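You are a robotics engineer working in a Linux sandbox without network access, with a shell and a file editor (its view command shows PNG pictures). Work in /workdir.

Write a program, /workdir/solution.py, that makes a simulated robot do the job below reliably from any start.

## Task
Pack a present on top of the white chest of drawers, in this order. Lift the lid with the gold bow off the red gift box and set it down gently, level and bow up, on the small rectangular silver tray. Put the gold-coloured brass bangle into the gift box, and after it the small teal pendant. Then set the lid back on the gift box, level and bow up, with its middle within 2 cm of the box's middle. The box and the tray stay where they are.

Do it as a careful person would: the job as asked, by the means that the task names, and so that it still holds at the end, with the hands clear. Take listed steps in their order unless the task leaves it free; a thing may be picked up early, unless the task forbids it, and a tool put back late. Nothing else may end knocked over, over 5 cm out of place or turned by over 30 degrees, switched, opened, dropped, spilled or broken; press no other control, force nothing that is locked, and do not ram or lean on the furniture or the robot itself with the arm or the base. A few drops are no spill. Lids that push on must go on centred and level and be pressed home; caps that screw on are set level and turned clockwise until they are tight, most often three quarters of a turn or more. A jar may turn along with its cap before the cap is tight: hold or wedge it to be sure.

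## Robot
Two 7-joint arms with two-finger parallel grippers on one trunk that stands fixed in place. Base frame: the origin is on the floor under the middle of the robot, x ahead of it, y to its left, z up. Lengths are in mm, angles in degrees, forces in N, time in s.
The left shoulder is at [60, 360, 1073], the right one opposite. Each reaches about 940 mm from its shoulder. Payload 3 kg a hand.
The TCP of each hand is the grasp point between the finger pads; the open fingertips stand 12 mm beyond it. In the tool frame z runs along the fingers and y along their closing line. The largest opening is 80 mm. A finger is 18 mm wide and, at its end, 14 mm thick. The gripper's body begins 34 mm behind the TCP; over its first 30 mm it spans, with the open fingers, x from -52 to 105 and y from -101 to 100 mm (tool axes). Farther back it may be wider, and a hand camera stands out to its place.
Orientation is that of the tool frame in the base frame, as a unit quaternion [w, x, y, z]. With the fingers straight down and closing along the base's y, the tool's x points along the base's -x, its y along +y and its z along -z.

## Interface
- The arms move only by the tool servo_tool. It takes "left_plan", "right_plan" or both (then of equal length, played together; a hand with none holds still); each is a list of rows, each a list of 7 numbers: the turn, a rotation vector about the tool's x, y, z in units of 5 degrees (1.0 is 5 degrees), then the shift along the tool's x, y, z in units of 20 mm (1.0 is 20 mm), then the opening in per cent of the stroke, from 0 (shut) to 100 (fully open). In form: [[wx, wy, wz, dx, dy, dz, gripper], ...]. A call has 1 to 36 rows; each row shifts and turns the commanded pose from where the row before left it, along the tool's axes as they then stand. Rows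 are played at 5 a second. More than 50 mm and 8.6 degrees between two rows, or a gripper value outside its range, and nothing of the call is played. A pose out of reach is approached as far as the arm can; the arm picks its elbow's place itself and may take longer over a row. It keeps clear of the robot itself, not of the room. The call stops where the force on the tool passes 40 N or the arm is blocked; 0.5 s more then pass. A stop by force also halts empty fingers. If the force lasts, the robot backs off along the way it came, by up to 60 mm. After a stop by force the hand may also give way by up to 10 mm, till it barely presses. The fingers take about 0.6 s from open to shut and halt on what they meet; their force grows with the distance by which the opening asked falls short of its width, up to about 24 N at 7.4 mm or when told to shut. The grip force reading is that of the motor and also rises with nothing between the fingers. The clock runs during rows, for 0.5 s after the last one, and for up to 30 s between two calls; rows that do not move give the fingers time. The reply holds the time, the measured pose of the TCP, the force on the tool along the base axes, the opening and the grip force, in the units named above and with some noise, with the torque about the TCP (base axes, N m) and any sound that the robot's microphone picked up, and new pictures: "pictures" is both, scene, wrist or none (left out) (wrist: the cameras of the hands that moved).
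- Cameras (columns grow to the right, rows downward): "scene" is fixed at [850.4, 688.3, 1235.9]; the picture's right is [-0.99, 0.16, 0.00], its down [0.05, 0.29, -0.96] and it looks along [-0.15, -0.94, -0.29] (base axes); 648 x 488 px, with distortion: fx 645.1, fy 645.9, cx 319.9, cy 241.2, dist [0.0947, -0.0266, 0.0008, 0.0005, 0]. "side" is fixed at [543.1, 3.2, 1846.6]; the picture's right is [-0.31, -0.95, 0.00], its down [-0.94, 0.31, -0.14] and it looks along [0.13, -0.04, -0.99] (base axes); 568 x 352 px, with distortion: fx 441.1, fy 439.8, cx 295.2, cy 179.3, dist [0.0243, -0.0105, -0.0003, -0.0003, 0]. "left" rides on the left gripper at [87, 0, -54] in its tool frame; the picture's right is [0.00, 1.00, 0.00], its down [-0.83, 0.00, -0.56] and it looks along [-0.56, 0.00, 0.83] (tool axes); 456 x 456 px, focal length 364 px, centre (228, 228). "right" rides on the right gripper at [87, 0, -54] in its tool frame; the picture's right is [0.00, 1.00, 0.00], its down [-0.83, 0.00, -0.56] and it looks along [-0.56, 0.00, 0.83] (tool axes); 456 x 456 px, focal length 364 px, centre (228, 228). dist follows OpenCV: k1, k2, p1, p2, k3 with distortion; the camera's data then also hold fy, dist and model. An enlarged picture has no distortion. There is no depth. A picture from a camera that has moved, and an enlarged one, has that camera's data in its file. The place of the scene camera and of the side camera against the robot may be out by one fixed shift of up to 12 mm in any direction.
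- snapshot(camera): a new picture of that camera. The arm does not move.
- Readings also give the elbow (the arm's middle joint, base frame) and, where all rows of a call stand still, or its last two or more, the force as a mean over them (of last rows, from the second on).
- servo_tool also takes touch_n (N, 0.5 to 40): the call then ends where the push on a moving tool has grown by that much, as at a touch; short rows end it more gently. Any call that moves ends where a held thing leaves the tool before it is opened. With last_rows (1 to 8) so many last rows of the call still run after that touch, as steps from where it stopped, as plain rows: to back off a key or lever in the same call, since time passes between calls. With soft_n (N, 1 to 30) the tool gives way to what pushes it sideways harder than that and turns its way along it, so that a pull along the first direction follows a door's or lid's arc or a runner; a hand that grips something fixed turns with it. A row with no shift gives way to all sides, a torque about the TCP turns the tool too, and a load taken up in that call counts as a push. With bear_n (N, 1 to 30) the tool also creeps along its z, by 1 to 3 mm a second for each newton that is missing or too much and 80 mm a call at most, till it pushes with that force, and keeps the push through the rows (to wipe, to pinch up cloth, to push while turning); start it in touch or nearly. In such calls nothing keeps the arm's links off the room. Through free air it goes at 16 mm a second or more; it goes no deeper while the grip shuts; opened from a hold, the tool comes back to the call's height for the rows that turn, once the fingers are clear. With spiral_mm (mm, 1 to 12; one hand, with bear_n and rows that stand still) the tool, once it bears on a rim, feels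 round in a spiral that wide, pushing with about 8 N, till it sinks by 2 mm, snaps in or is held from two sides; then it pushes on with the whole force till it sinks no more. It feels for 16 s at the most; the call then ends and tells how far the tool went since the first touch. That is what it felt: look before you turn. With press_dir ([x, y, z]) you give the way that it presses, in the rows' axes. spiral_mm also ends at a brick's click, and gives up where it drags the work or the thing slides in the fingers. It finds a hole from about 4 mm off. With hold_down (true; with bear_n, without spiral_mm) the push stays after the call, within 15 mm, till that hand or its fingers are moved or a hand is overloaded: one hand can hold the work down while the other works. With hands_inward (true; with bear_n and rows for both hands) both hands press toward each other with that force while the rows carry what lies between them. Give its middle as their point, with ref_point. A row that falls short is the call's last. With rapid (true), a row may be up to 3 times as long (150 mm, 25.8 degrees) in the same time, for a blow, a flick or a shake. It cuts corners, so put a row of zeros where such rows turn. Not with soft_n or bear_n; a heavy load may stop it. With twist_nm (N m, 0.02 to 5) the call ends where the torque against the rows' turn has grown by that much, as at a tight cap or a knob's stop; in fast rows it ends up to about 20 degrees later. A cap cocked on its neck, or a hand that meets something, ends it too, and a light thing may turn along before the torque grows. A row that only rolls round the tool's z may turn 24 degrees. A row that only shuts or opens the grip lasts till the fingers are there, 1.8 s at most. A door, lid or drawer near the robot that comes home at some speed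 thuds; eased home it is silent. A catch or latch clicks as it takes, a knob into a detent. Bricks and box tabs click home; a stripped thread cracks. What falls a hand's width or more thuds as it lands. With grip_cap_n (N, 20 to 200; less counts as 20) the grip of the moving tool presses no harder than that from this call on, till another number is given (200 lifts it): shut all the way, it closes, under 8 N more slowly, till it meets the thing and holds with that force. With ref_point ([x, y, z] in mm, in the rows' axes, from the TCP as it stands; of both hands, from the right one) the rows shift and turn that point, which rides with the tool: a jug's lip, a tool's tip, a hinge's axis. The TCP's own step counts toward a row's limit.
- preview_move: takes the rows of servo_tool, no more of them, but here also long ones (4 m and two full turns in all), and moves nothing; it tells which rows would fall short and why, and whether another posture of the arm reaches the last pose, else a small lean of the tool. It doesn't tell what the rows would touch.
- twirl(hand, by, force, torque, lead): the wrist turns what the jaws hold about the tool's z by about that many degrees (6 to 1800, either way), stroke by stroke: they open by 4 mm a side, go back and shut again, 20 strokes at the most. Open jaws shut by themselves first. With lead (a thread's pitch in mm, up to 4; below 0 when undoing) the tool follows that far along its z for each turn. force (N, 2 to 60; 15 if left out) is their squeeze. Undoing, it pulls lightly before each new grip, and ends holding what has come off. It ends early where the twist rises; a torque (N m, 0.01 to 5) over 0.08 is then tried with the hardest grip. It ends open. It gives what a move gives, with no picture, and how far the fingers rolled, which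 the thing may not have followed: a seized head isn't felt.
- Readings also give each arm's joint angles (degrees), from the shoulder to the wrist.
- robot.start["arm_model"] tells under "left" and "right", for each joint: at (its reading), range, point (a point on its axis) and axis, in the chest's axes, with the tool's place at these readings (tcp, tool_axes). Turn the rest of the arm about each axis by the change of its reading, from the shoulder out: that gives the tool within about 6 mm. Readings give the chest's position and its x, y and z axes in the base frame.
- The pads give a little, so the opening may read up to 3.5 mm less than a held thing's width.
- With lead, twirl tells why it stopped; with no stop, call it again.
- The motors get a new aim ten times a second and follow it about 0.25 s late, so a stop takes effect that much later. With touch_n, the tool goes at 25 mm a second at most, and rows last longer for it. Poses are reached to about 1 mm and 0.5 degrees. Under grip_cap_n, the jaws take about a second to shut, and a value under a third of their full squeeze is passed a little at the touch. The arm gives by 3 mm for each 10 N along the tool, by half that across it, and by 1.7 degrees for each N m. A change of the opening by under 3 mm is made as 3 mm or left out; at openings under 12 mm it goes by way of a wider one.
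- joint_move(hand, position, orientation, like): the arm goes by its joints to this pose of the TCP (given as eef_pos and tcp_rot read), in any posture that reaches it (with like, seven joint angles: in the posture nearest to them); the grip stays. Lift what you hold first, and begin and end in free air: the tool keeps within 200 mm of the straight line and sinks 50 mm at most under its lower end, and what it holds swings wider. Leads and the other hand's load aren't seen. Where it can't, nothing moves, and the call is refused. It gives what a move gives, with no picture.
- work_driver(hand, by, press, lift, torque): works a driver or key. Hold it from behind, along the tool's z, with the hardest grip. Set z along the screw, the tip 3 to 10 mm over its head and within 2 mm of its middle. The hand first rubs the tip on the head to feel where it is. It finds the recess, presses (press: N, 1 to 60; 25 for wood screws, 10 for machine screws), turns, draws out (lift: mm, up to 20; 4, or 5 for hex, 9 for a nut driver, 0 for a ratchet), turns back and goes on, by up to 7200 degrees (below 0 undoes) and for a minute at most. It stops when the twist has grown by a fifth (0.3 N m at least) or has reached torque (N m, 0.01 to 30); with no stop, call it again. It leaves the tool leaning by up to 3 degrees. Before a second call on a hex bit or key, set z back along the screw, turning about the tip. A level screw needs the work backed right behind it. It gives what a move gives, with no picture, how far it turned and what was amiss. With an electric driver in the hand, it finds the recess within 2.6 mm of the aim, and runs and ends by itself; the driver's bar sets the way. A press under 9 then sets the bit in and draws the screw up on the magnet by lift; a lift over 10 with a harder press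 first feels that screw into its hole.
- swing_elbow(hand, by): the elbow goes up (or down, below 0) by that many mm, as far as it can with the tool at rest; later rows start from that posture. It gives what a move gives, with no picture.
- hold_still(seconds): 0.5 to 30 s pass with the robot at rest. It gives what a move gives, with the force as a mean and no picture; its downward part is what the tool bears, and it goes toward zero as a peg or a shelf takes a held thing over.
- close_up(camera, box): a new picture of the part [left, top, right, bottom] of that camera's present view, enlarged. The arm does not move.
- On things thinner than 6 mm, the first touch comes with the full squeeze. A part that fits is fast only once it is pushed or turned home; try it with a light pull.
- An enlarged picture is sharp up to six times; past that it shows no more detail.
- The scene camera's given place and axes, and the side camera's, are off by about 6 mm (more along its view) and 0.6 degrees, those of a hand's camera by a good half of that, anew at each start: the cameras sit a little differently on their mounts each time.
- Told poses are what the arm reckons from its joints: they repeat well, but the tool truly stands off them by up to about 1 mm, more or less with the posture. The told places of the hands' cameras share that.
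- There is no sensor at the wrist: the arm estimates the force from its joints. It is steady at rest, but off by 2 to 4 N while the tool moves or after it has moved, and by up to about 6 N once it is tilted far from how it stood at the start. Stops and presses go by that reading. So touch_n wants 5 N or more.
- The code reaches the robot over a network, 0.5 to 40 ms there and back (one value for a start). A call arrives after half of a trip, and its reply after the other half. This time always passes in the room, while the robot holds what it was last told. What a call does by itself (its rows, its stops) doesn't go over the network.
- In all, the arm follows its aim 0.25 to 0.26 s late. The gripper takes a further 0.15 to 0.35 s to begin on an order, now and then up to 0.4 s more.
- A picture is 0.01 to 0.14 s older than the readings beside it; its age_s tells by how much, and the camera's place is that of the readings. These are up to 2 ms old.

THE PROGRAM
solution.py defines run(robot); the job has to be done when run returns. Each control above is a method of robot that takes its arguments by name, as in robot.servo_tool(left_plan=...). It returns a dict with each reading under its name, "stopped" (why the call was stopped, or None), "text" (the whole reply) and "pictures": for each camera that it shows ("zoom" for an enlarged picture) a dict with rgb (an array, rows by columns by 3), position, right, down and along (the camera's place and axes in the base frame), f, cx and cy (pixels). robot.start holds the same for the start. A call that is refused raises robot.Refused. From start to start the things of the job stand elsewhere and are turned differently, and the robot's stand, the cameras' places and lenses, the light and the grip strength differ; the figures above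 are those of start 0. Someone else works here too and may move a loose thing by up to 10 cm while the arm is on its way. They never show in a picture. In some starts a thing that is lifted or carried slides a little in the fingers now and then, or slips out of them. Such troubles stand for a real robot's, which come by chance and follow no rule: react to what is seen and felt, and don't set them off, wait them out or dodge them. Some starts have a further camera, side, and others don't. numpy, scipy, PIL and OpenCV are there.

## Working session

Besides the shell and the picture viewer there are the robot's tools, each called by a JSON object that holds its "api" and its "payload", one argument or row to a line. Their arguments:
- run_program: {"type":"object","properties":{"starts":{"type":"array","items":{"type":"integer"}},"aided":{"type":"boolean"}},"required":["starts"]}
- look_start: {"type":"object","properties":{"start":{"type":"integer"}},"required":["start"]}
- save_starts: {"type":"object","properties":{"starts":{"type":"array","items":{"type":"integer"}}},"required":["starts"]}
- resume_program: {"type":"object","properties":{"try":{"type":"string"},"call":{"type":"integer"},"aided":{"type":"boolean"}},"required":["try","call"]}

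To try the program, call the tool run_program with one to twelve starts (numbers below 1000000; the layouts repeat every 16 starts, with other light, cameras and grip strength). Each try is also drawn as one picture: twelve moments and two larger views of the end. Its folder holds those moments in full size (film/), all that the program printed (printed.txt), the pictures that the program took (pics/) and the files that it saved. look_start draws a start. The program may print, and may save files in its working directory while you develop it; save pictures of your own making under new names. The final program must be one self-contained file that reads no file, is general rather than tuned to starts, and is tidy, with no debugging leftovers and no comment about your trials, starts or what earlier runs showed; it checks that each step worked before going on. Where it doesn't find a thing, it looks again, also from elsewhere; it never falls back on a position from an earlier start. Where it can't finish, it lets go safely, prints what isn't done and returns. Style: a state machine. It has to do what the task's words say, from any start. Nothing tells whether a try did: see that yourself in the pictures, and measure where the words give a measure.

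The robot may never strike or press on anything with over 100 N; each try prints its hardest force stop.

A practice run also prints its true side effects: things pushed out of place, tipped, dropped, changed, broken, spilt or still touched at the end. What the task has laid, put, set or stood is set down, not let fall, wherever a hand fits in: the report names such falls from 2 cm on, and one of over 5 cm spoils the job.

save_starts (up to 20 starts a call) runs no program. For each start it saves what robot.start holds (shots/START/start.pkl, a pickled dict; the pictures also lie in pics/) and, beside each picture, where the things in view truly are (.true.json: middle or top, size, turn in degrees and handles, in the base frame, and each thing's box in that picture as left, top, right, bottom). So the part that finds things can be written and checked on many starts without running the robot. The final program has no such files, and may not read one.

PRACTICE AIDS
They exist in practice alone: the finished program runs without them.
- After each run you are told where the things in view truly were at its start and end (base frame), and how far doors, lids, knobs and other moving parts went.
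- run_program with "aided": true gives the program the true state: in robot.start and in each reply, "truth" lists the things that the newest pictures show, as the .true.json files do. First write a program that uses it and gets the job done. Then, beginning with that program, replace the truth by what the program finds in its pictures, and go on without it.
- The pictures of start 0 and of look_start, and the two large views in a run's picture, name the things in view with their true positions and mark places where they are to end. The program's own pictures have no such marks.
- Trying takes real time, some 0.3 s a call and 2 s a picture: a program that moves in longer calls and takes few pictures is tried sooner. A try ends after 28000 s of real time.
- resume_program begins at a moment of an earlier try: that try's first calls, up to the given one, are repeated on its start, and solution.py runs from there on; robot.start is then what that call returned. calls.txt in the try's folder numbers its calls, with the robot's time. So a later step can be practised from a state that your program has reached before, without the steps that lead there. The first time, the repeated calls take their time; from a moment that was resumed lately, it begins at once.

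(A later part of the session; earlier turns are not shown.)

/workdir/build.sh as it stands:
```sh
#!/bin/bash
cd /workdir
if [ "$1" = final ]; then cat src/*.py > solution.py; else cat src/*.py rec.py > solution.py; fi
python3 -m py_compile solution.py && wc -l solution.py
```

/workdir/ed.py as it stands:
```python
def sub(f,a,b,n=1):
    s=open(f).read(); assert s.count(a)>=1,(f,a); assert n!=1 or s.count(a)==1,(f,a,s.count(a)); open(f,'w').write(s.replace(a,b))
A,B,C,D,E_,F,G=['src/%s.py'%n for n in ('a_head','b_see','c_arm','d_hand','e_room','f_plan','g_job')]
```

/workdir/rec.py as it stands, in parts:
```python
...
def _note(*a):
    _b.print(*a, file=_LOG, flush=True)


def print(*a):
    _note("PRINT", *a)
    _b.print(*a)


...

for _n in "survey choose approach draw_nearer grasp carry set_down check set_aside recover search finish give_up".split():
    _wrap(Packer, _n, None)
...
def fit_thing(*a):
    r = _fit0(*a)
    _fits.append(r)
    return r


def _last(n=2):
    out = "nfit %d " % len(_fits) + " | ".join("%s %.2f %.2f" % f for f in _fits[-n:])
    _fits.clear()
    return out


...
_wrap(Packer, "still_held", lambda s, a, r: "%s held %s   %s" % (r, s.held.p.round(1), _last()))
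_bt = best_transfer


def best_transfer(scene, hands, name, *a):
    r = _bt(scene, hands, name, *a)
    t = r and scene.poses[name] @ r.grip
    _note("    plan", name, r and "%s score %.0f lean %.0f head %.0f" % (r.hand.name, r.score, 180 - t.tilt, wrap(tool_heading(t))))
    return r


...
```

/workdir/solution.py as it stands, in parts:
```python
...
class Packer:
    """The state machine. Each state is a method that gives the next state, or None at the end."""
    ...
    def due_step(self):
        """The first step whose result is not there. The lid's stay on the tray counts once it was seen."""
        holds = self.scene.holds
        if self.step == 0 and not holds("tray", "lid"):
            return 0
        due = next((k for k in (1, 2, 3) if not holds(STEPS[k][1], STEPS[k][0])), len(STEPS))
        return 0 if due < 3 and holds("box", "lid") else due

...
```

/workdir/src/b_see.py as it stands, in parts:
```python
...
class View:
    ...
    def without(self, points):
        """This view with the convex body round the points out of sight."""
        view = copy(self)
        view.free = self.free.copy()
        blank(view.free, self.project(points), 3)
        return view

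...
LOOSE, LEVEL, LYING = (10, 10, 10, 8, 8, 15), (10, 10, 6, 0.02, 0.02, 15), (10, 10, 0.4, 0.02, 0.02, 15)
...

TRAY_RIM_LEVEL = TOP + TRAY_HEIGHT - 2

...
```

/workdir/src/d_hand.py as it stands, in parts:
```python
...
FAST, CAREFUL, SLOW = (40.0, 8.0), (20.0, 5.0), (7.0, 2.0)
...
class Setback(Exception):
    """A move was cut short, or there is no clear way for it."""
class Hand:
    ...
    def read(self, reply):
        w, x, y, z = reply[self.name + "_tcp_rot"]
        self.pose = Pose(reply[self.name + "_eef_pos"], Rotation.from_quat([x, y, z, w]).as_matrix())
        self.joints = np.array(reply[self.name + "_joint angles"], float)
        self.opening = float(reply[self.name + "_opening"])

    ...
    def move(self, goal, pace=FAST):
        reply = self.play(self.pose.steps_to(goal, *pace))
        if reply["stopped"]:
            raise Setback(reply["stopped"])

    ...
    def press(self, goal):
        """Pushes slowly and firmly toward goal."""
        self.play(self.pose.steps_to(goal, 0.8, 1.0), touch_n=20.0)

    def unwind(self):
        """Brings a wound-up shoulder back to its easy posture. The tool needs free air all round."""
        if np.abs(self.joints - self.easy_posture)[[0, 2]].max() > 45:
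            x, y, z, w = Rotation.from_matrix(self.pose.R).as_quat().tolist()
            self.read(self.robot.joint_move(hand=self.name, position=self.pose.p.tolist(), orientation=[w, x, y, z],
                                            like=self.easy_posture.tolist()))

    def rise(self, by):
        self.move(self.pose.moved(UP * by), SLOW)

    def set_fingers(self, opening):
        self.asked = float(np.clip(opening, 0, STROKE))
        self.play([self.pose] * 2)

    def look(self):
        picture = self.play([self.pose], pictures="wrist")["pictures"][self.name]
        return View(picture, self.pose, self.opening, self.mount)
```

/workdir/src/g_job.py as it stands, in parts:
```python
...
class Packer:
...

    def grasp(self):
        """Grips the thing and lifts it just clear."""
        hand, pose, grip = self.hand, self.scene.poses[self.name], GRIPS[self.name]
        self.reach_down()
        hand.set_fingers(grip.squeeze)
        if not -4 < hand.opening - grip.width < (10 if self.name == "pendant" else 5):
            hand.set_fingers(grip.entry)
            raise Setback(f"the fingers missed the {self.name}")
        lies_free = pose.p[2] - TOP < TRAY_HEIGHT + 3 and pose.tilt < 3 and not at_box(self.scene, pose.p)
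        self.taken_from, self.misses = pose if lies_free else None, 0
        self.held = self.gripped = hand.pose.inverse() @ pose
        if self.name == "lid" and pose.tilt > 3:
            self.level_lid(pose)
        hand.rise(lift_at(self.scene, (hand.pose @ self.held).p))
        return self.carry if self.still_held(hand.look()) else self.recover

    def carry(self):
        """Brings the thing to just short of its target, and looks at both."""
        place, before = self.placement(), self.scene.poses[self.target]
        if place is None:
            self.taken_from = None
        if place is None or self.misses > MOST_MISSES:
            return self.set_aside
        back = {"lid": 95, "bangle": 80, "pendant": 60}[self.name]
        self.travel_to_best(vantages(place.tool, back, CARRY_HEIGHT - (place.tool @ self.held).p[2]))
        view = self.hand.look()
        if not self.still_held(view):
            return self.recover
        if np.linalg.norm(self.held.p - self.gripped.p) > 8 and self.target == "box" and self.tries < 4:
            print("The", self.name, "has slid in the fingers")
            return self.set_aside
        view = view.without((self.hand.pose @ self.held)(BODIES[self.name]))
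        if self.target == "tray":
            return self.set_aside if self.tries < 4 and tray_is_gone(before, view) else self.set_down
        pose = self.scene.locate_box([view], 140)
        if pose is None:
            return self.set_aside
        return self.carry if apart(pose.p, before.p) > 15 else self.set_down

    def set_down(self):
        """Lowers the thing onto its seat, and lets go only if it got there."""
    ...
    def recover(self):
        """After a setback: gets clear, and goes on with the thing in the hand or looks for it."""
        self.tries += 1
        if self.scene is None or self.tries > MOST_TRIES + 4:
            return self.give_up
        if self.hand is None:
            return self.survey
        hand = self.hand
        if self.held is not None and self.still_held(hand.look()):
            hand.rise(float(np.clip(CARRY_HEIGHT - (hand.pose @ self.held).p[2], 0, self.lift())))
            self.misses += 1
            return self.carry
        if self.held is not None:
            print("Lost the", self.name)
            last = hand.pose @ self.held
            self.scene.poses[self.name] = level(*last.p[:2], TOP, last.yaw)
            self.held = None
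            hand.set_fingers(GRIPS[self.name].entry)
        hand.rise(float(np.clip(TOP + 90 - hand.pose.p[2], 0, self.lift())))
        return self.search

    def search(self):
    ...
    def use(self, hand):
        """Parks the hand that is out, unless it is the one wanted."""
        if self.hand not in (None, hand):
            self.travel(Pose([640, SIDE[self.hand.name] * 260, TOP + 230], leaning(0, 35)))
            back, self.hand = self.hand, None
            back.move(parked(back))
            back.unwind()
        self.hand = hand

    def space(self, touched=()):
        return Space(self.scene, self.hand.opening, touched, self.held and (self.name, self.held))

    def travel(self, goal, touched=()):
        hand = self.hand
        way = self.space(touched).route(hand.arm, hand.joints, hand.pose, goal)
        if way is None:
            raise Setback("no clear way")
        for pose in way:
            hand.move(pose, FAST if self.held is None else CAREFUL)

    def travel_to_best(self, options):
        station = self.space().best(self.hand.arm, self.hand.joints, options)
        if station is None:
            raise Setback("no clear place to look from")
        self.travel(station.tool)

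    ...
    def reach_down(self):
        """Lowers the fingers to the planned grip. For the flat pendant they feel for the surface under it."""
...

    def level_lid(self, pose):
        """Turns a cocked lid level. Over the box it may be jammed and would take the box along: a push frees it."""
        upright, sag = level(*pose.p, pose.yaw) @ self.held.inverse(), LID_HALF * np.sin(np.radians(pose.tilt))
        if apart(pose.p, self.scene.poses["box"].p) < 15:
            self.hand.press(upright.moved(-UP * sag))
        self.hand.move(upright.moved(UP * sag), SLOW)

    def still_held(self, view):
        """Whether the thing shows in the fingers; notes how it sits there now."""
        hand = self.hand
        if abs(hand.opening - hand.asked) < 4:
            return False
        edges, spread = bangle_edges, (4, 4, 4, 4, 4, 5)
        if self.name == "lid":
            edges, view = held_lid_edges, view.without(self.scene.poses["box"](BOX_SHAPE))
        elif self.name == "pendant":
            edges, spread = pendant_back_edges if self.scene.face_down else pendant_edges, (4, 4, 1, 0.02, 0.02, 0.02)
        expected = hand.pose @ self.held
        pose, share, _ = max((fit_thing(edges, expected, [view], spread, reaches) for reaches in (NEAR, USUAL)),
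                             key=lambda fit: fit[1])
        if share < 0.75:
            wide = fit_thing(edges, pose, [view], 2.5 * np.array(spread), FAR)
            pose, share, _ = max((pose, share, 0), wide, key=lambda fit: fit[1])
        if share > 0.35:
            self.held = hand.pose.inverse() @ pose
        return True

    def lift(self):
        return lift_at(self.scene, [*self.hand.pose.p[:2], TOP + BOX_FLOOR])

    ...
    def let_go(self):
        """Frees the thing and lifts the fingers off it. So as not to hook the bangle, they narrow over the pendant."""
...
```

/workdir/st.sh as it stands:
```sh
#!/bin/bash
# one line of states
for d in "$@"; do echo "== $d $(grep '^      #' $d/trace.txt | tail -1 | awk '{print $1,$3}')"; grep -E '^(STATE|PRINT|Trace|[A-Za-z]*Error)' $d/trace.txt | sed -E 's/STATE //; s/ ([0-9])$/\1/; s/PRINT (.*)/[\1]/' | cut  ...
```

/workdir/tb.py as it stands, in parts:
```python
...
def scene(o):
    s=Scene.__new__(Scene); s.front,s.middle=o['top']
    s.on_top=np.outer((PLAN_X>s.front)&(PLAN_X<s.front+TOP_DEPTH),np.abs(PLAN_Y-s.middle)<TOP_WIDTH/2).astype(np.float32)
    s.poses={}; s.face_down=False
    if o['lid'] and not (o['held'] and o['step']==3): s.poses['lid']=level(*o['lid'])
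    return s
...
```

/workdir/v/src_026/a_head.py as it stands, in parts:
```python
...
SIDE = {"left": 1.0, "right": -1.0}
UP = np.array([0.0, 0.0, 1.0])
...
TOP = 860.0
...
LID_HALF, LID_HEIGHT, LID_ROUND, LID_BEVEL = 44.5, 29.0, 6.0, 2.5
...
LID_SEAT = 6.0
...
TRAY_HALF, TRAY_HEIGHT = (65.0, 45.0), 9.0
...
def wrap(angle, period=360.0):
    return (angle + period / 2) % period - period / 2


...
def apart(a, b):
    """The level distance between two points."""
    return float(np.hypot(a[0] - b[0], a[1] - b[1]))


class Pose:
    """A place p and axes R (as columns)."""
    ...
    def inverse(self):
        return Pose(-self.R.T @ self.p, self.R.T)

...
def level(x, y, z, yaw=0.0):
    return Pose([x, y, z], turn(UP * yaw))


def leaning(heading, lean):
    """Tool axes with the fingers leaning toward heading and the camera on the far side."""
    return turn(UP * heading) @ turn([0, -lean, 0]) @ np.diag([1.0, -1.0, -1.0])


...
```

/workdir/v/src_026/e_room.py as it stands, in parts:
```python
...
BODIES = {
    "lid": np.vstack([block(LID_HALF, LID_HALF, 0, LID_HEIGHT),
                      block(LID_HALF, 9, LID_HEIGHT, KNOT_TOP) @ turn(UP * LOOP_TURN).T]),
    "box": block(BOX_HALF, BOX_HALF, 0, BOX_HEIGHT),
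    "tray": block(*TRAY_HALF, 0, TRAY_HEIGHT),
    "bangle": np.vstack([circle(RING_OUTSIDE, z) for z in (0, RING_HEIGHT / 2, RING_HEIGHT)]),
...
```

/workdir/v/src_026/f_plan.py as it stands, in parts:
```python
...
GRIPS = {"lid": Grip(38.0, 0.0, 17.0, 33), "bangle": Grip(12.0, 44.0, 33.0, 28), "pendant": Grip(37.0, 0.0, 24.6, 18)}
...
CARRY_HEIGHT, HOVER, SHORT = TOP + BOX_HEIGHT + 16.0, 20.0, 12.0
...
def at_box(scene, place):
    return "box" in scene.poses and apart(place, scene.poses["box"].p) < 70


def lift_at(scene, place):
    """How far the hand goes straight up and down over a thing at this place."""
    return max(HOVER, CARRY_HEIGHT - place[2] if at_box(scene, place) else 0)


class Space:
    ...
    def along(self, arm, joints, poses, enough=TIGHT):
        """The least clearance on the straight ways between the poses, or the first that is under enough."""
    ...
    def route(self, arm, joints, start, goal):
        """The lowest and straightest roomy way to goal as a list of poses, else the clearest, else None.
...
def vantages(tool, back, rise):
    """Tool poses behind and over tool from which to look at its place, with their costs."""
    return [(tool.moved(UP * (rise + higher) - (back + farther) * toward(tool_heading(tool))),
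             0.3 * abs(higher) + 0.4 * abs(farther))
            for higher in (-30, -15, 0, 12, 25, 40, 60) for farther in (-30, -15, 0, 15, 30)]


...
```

```bash
cd /workdir && cat > e1.py <<'EOF'
from ed import *
s=open(G).read()
a=s.index('    def grasp(self):'); b=s.index('    def carry(self):')
new='''    def grasp(self):
        """Grips the thing."""
        hand, pose, grip = self.hand, self.scene.poses[self.name], GRIPS[self.name]
        self.reach_down()
        hand.set_fingers(grip.squeeze)
        if not -4 < hand.opening - grip.width < (10 if self.name == "pendant" else 5):
            hand.set_fingers(grip.entry)
            raise Setback(f"the fingers missed the {self.name}")
        lies_free = pose.p[2] - TOP < TRAY_HEIGHT + 3 and pose.tilt < 3 and not at_box(self.scene, pose.p)
        self.taken_from, self.misses = pose if lies_free else None, 0
        self.held = self.gripped = hand.pose.inverse() @ pose
        return self.free_lid if self.lid_is_over_box() and pose.tilt > 5 and self.tries < 8 else self.pick_up

    def free_lid(self):
        """A cocked lid may be jammed on the box and would take it along: presses it home, to grip it anew.
        One that does not give lies on the box's rim and can be lifted as it is."""
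        hand, box = self.hand, self.scene.poses["box"]
        yaw = (hand.pose @ self.held).yaw
        seat = level(*box.p[:2], TOP + LID_SEAT, yaw + wrap(box.yaw - yaw, 90)) @ self.held.inverse()
        hand.press(seat)
        if hand.pose.p[2] - seat.p[2] > 8:
            return self.pick_up
        self.let_go()
        return self.check

    def pick_up(self):
        """Lifts the thing just clear, a lid after turning it level, and looks whether it came along."""
        hand, pose, from_box = self.hand, self.hand.pose @ self.held, self.lid_is_over_box()
        if self.name == "lid" and pose.tilt > 3:
            sag = LID_HALF * np.sin(np.radians(pose.tilt))
            hand.move(level(*(pose.p + UP * sag), pose.yaw) @ self.held.inverse(), SLOW)
        hand.rise(lift_at(self.scene, (hand.pose @ self.held).p))
        if not self.still_held(hand.look()):
            return self.recover
        return self.leave_box if from_box else self.carry

    def leave_box(self):
        """Draws the lid back a little, to see that the box has stayed behind."""
        hand, over = self.hand, self.hand.pose
        self.travel_to_best(vantages(over, 35, CARRY_HEIGHT - (over @ self.held).p[2]))
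        view = hand.look()
        if not self.still_held(view):
            return self.recover
        view = view.without((hand.pose @ self.held)(BODIES["lid"]))
        if self.tries >= 8 or not box_is_gone(self.scene.poses["box"], view):
            return self.carry
        print("The box has come along with the lid")
        self.tries += 1
        hand.move(over, SLOW)
        return self.free_lid

'''
s=s[:a]+new+s[b:]
a=s.index('    def level_lid(self'); b=s.index('    def still_held(self')
s=s[:a]+'''    def lid_is_over_box(self):
        return self.name == "lid" and apart((self.hand.pose @ self.held).p, self.scene.poses["box"].p) < 15

'''+s[b:]
open(G,'w').write(s)
sub(G,'''            self.travel(Pose([640, SIDE[self.hand.name] * 260, TOP + 230], leaning(0, 35)))
''','''            out = Pose([640, SIDE[self.hand.name] * 260, TOP + 230], leaning(0, 35))
            self.travel(out if self.route(out) else Pose(out.p, self.hand.pose.R))
''')
sub(G,'''    def travel(self, goal, touched=()):
        hand = self.hand
        way = self.space(touched).route(hand.arm, hand.joints, hand.pose, goal)
        if way is None:
            raise Setback("no clear way")
        for pose in way:
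            hand.move(pose, FAST if self.held is None else CAREFUL)
''','''    def route(self, goal, touched=()):
        return self.space(touched).route(self.hand.arm, self.hand.joints, self.hand.pose, goal)

    def travel(self, goal, touched=()):
        way = self.route(goal, touched)
        if way is None:
            raise Setback("no clear way")
        for pose in way:
            self.hand.move(pose, FAST if self.held is None else CAREFUL)
''')
sub(G,'''        hand.rise(float(np.clip(TOP + 90 - hand.pose.p[2], 0, self.lift())))
        return self.search
''','''        hand.rise(float(np.clip(TOP + 90 - hand.pose.p[2], 0, self.lift())))
        return self.survey if self.searches else self.search
''')
sub(D,'''        """Brings a wound-up shoulder back to its easy posture. The tool needs free air all round."""
        if np.abs(self.joints - self.easy_posture)[[0, 2]].max() > 45:''','''        """Brings a wound-up shoulder or wrist back to its easy posture. The tool needs free air all round."""
        if np.any(np.abs(self.joints - self.easy_posture)[[0, 2, 4]] > (45, 45, 90)):''')
sub(B,'''TRAY_RIM_LEVEL = TOP''','''def box_is_gone(pose, view):
    """Whether the view shows that the open box is no longer where this pose has it."""
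    _, share, in_sight = fit_thing(box_edges, pose, [view], LYING)
    return in_sight > 0.15 and share < 0.35


TRAY_RIM_LEVEL = TOP''')
s=open('rec.py').read()
s=s.replace("grasp carry","grasp free_lid pick_up leave_box carry")
s=s.replace("_bt = best_transfer\n",'''_bt = best_transfer
_big = box_is_gone


def box_is_gone(*a):
    r = _big(*a)
    _note("    box_is_gone", r, _last(1))
    return r
''')
open('rec.py','w').write(s)
EOF
python3 e1.py && ./build.sh
```

```text
1803 solution.py
```

{"api": "resume_program", "payload": {
  "try": "runs/027_start139",
  "call": 35
}}

```text
start 139: the program ran to its end; ended at 308 s after 153 calls; force stops 0; side effects: none; picture: runs/031_start139/film.png
truly, at the start (base frame, mm): box lid middle [799.0, -23.0, 892.0], turned -180.0 degrees; silver tray top [873.0, 98.0, 864.0], turned -171.0 degrees; brass bangle middle [890.0, -223.0, 868.0], turned 72.0 degrees; gift box middle [799.0, -23.0, 876.0], turned -180.0 degrees; teal resin pendant middle [662.0, 37.0, 863.0], turned 101.0 degrees; rubber stamp middle [670.0, -248.0, 899.0], turned -90.0 degrees; kitchen scale tare button middle [634.0, 225.0, 879.0], slid to -0.0 (shut 0.0, open 2.0); ink pad middle [720.0, -368.0, 868.0], turned -90.0 degrees; kitchen scale middle [720.0, 280.0, 869.0], turned -90.0 degrees; bottom left small parts cabinet drawer middle [965.0, 96.0, 1160.0], slid to 0.0 (shut 0.0, open 125.0); middle left small parts cabinet drawer middle [965.0, 96.0, 1257.0], slid to 0.0 (shut 0.0, open 125.0); bottom second small parts cabinet drawer middle [965.0, -1.0, 1160.0], slid to 0.0 (shut 0.0, open 125.0); middle second small parts cabinet drawer middle [965.0, -1.0, 1257.0], slid to 0.0 (shut 0.0, open 125.0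); silver display tray middle [873.0, 98.0, 864.0], turned -171.0 degrees; top left small parts cabinet drawer middle [965.0, 96.0, 1354.0], slid to 0.0 (shut 0.0, open 125.0); black key ring middle [966.0, -1.0, 1328.0], turned 180.0 degrees
truly, at the end (base frame, mm): box lid middle [801.0, -23.0, 892.0], turned -178.0 degrees; silver tray top [873.0, 98.0, 864.0], turned -171.0 degrees; brass bangle middle [805.0, -22.0, 872.0], turned 103.0 degrees; gift box middle [801.0, -23.0, 876.0], turned -179.0 degrees; ink pad middle [720.0, -368.0, 868.0], turned -90.0 degrees; rubber stamp middle [670.0, -248.0, 899.0], turned -90.0 degrees; kitchen scale middle [720.0, 280.0, 869.0], turned -90.0 degrees; pencil middle [933.0, -424.0, 949.0], turned -29.0 degrees; pen middle [936.0, -455.0, 935.0], turned 29.0 degrees
truly, parts that move: kitchen scale tare button slides from 0 (shut) to 2 (open) mm: -0 at the start, -0 to -0 on the way, -0 at the end; bottom left small parts cabinet drawer slides from 0 (shut) to 125 (open) mm: 0 at the start, 0 to 0 on the way, 0 at the end; middle left small parts cabinet drawer slides from 0 (shut) to 125 (open) mm: 0 at the start, 0 to 0 on the way, 0 at the end; bottom second small parts cabinet drawer slides from 0 (shut) to 125 (open) mm: 0 at the start, 0 to 0 on the way, 0 at the end; middle second small parts cabinet drawer slides from 0 (shut) to 125 (open) mm: 0 at the start, 0 to 0 on the way, 0 at the end; top left small parts cabinet drawer slides from 0 (shut) to 125 (open) mm: 0 at the start, 0 to 0 on the way, 0 at the end; top chest drawer slides from 0 (shut) to 373 (open) mm: 0 at the start, 0 to 0 on the way, 0 at the end; bottom third small parts cabinet drawer slides from 0 (shut) to 125 (open) mm: 0 at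 the start, 0 to 0 on the way, 0 at the end
Setback: no clear way
The present is packed.
```

```bash
cd /workdir && ./st.sh runs/031_start139 | cut -c1-900; awk '/STATE grasp 0/{f=1} f' runs/031_start139/trace.txt | cut -c1-170 | grep -v "^      #" | head -22;  grep "locate pendant" runs/031_start139/trace.txt | tail -1 | cut -c1-80
cat > rec_jam2.py <<'EOF'


_free = Packer.free_lid


def _skip_once(self):
    Packer.free_lid = _free
    return self.pick_up


Packer.free_lid = _skip_once
_choose = Packer.choose
Packer.choose = lambda self: self.finish if self.due_step() > 0 else _choose(self)
EOF
cat rec_jam2.py >> solution.py
```

```text
== runs/031_start139 #152 t=308
survey0 choose0 approach0 [Setback: no clear way] recover0 search0 choose0 approach0 grasp0 free_lid0 check0 choose0 approach0 grasp0 pick_up0 leave_box0 carry0 set_down0 check0 choose0 approach1 grasp1 pick_up1 carry1 set_down1 check1 choose1 approach2 grasp2 pick_up2 carry2 set_down2 check2 choose2 approach3 grasp3 pick_up3 carry3 set_down3 check3 choose3 finish3 [The present is packed.] 
STATE grasp 0
STATE free_lid 0
STATE check 0
    locate lid -> [799.6, -22.6, 866.0] yaw -1.2 tilt 0.0   nfit 2 [799.6, -22.7, 866.2] yaw -1.2 tilt 0.4 0.77 1.00 | [799.6, -22.6, 866.2] yaw -1.2 tilt 0.0 0.77 1.00
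STATE choose 0
    plan lid left score 32 lean 25 head 2
STATE approach 0
    locate lid -> [799.6, -22.4, 866.0] yaw -1.1 tilt 0.0   nfit 2 [799.6, -22.5, 866.2] yaw -1.1 tilt 0.4 0.78 1.00 | [799.6, -22.4, 866.2] yaw -1.1 tilt 0.0 0.79 1.00
    locate lid -> [799.4, -22.6, 866.0] yaw -1.1 tilt 0.0   nfit 2 [799.4, -22.6, 865.7] yaw -1.2 tilt 0.6 0.80 0.78 | [799.4, -22.6, 865.9] yaw -1.1 tilt 0.0 0.79 0.78
STATE grasp 0
STATE pick_up 0
    still_held True held [-17.9   0.1  46.5]   nfit 2 [800.9, -23.3, 907.7] yaw 2.5 tilt 0.6 0.96 0.47 | [800.9, -23.3, 907.7] yaw 2.5 tilt 0.6 0.96 0.47
STATE leave_box 0
    still_held True held [-17.9   0.1  46.5]   nfit 2 [766.5, -24.2, 908.0] yaw 2.5 tilt 0.8 0.97 0.54 | [766.5, -24.2, 908.0] yaw 2.5 tilt 0.8 0.97 0.54
    box_is_gone False nfit 1 [801.3, -23.1, 860.5] yaw 1.0 tilt 0.0 1.00 0.45
STATE carry 0
    still_held True held [-17.7   0.   46.3]   nfit 2 [780.5, 115.5, 908.5] yaw -12.1 tilt 0.2 1.00 0.69 | [780.5, 115.5, 908.5] yaw -12.1 tilt 0.2 1.00 0.69
STATE set_down 0
    still_held True held [-17.9   0.1  46.4]   nfit 2 [874.4, 96.1, 889.0] yaw -11.5 tilt 0.3 0.96 0.69 | [874.4, 96.1, 889.0] yaw -11.5 tilt 0.3 0.96 0.69
STATE check 0
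    locate lid -> [873.5, 96.5, 869.0] yaw -12.1 tilt 0.0   nfit 2 [873.4, 96.4, 868.9] yaw -12.1 tilt 0.2 0.77 1.00 | [873.5, 96.5, 868.9] yaw -12.1 tilt 0.0 0.77 1.00
STATE choose 0
    locate pendant -> [804.3, -22.5, 864.0] yaw 172.3 tilt 0.0   nfit 2 [803.5, 
```

{"api": "resume_program", "payload": {
  "try": "runs/027_start139",
  "call": 35
}}

```text
start 139: the program ran to its end; ended at 189 s after 77 calls; force stops 0; side effects: none; picture: runs/032_start139/film.png
truly, at the start (base frame, mm): box lid middle [799.0, -23.0, 892.0], turned -180.0 degrees; silver tray top [873.0, 98.0, 864.0], turned -171.0 degrees; brass bangle middle [890.0, -223.0, 868.0], turned 72.0 degrees; gift box middle [799.0, -23.0, 876.0], turned -180.0 degrees; teal resin pendant middle [662.0, 37.0, 863.0], turned 101.0 degrees; rubber stamp middle [670.0, -248.0, 899.0], turned -90.0 degrees; kitchen scale tare button middle [634.0, 225.0, 879.0], slid to -0.0 (shut 0.0, open 2.0); ink pad middle [720.0, -368.0, 868.0], turned -90.0 degrees; kitchen scale middle [720.0, 280.0, 869.0], turned -90.0 degrees; bottom left small parts cabinet drawer middle [965.0, 96.0, 1160.0], slid to 0.0 (shut 0.0, open 125.0); middle left small parts cabinet drawer middle [965.0, 96.0, 1257.0], slid to 0.0 (shut 0.0, open 125.0); bottom second small parts cabinet drawer middle [965.0, -1.0, 1160.0], slid to 0.0 (shut 0.0, open 125.0); middle second small parts cabinet drawer middle [965.0, -1.0, 1257.0], slid to 0.0 (shut 0.0, open 125.0); silver display tray middle [873.0, 98.0, 864.0], turned -171.0 degrees; top left small parts cabinet drawer middle [965.0, 96.0, 1354.0], slid to 0.0 (shut 0.0, open 125.0); black key ring middle [966.0, -1.0, 1328.0], turned 180.0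 degrees
truly, at the end (base frame, mm): box lid middle [873.0, 97.0, 895.0], turned 168.0 degrees; silver tray top [873.0, 98.0, 864.0], turned -171.0 degrees; brass bangle middle [890.0, -223.0, 868.0], turned 72.0 degrees; gift box middle [801.0, -24.0, 876.0], turned -176.0 degrees; teal resin pendant middle [662.0, 37.0, 863.0], turned 101.0 degrees; ink pad middle [720.0, -368.0, 868.0], turned -90.0 degrees; rubber stamp middle [670.0, -248.0, 899.0], turned -90.0 degrees; kitchen scale middle [720.0, 280.0, 869.0], turned -90.0 degrees; pencil middle [933.0, -424.0, 949.0], turned -29.0 degrees; pen middle [936.0, -455.0, 935.0], turned 29.0 degrees
truly, parts that move: kitchen scale tare button slides from 0 (shut) to 2 (open) mm: -0 at the start, -0 to -0 on the way, -0 at the end; bottom left small parts cabinet drawer slides from 0 (shut) to 125 (open) mm: 0 at the start, 0 to 0 on the way, 0 at the end; middle left small parts cabinet drawer slides from 0 (shut) to 125 (open) mm: 0 at the start, 0 to 0 on the way, 0 at the end; bottom second small parts cabinet drawer slides from 0 (shut) to 125 (open) mm: 0 at the start, 0 to 0 on the way, 0 at the end; middle second small parts cabinet drawer slides from 0 (shut) to 125 (open) mm: 0 at the start, 0 to 0 on the way, 0 at the end; top left small parts cabinet drawer slides from 0 (shut) to 125 (open) mm: 0 at the start, 0 to 0 on the way, 0 at the end; top chest drawer slides from 0 (shut) to 373 (open) mm: 0 at the start, 0 to 0 on the way, 0 at the end; bottom third small parts cabinet drawer slides from 0 (shut) to 125 (open) mm: 0 at the start, 0 to 0 on the way, 0 at the end
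Setback: no clear way
The box has come along with the lid
The present is packed.
```

```bash
cd /workdir && ./build.sh
```

```text
1803 solution.py
```

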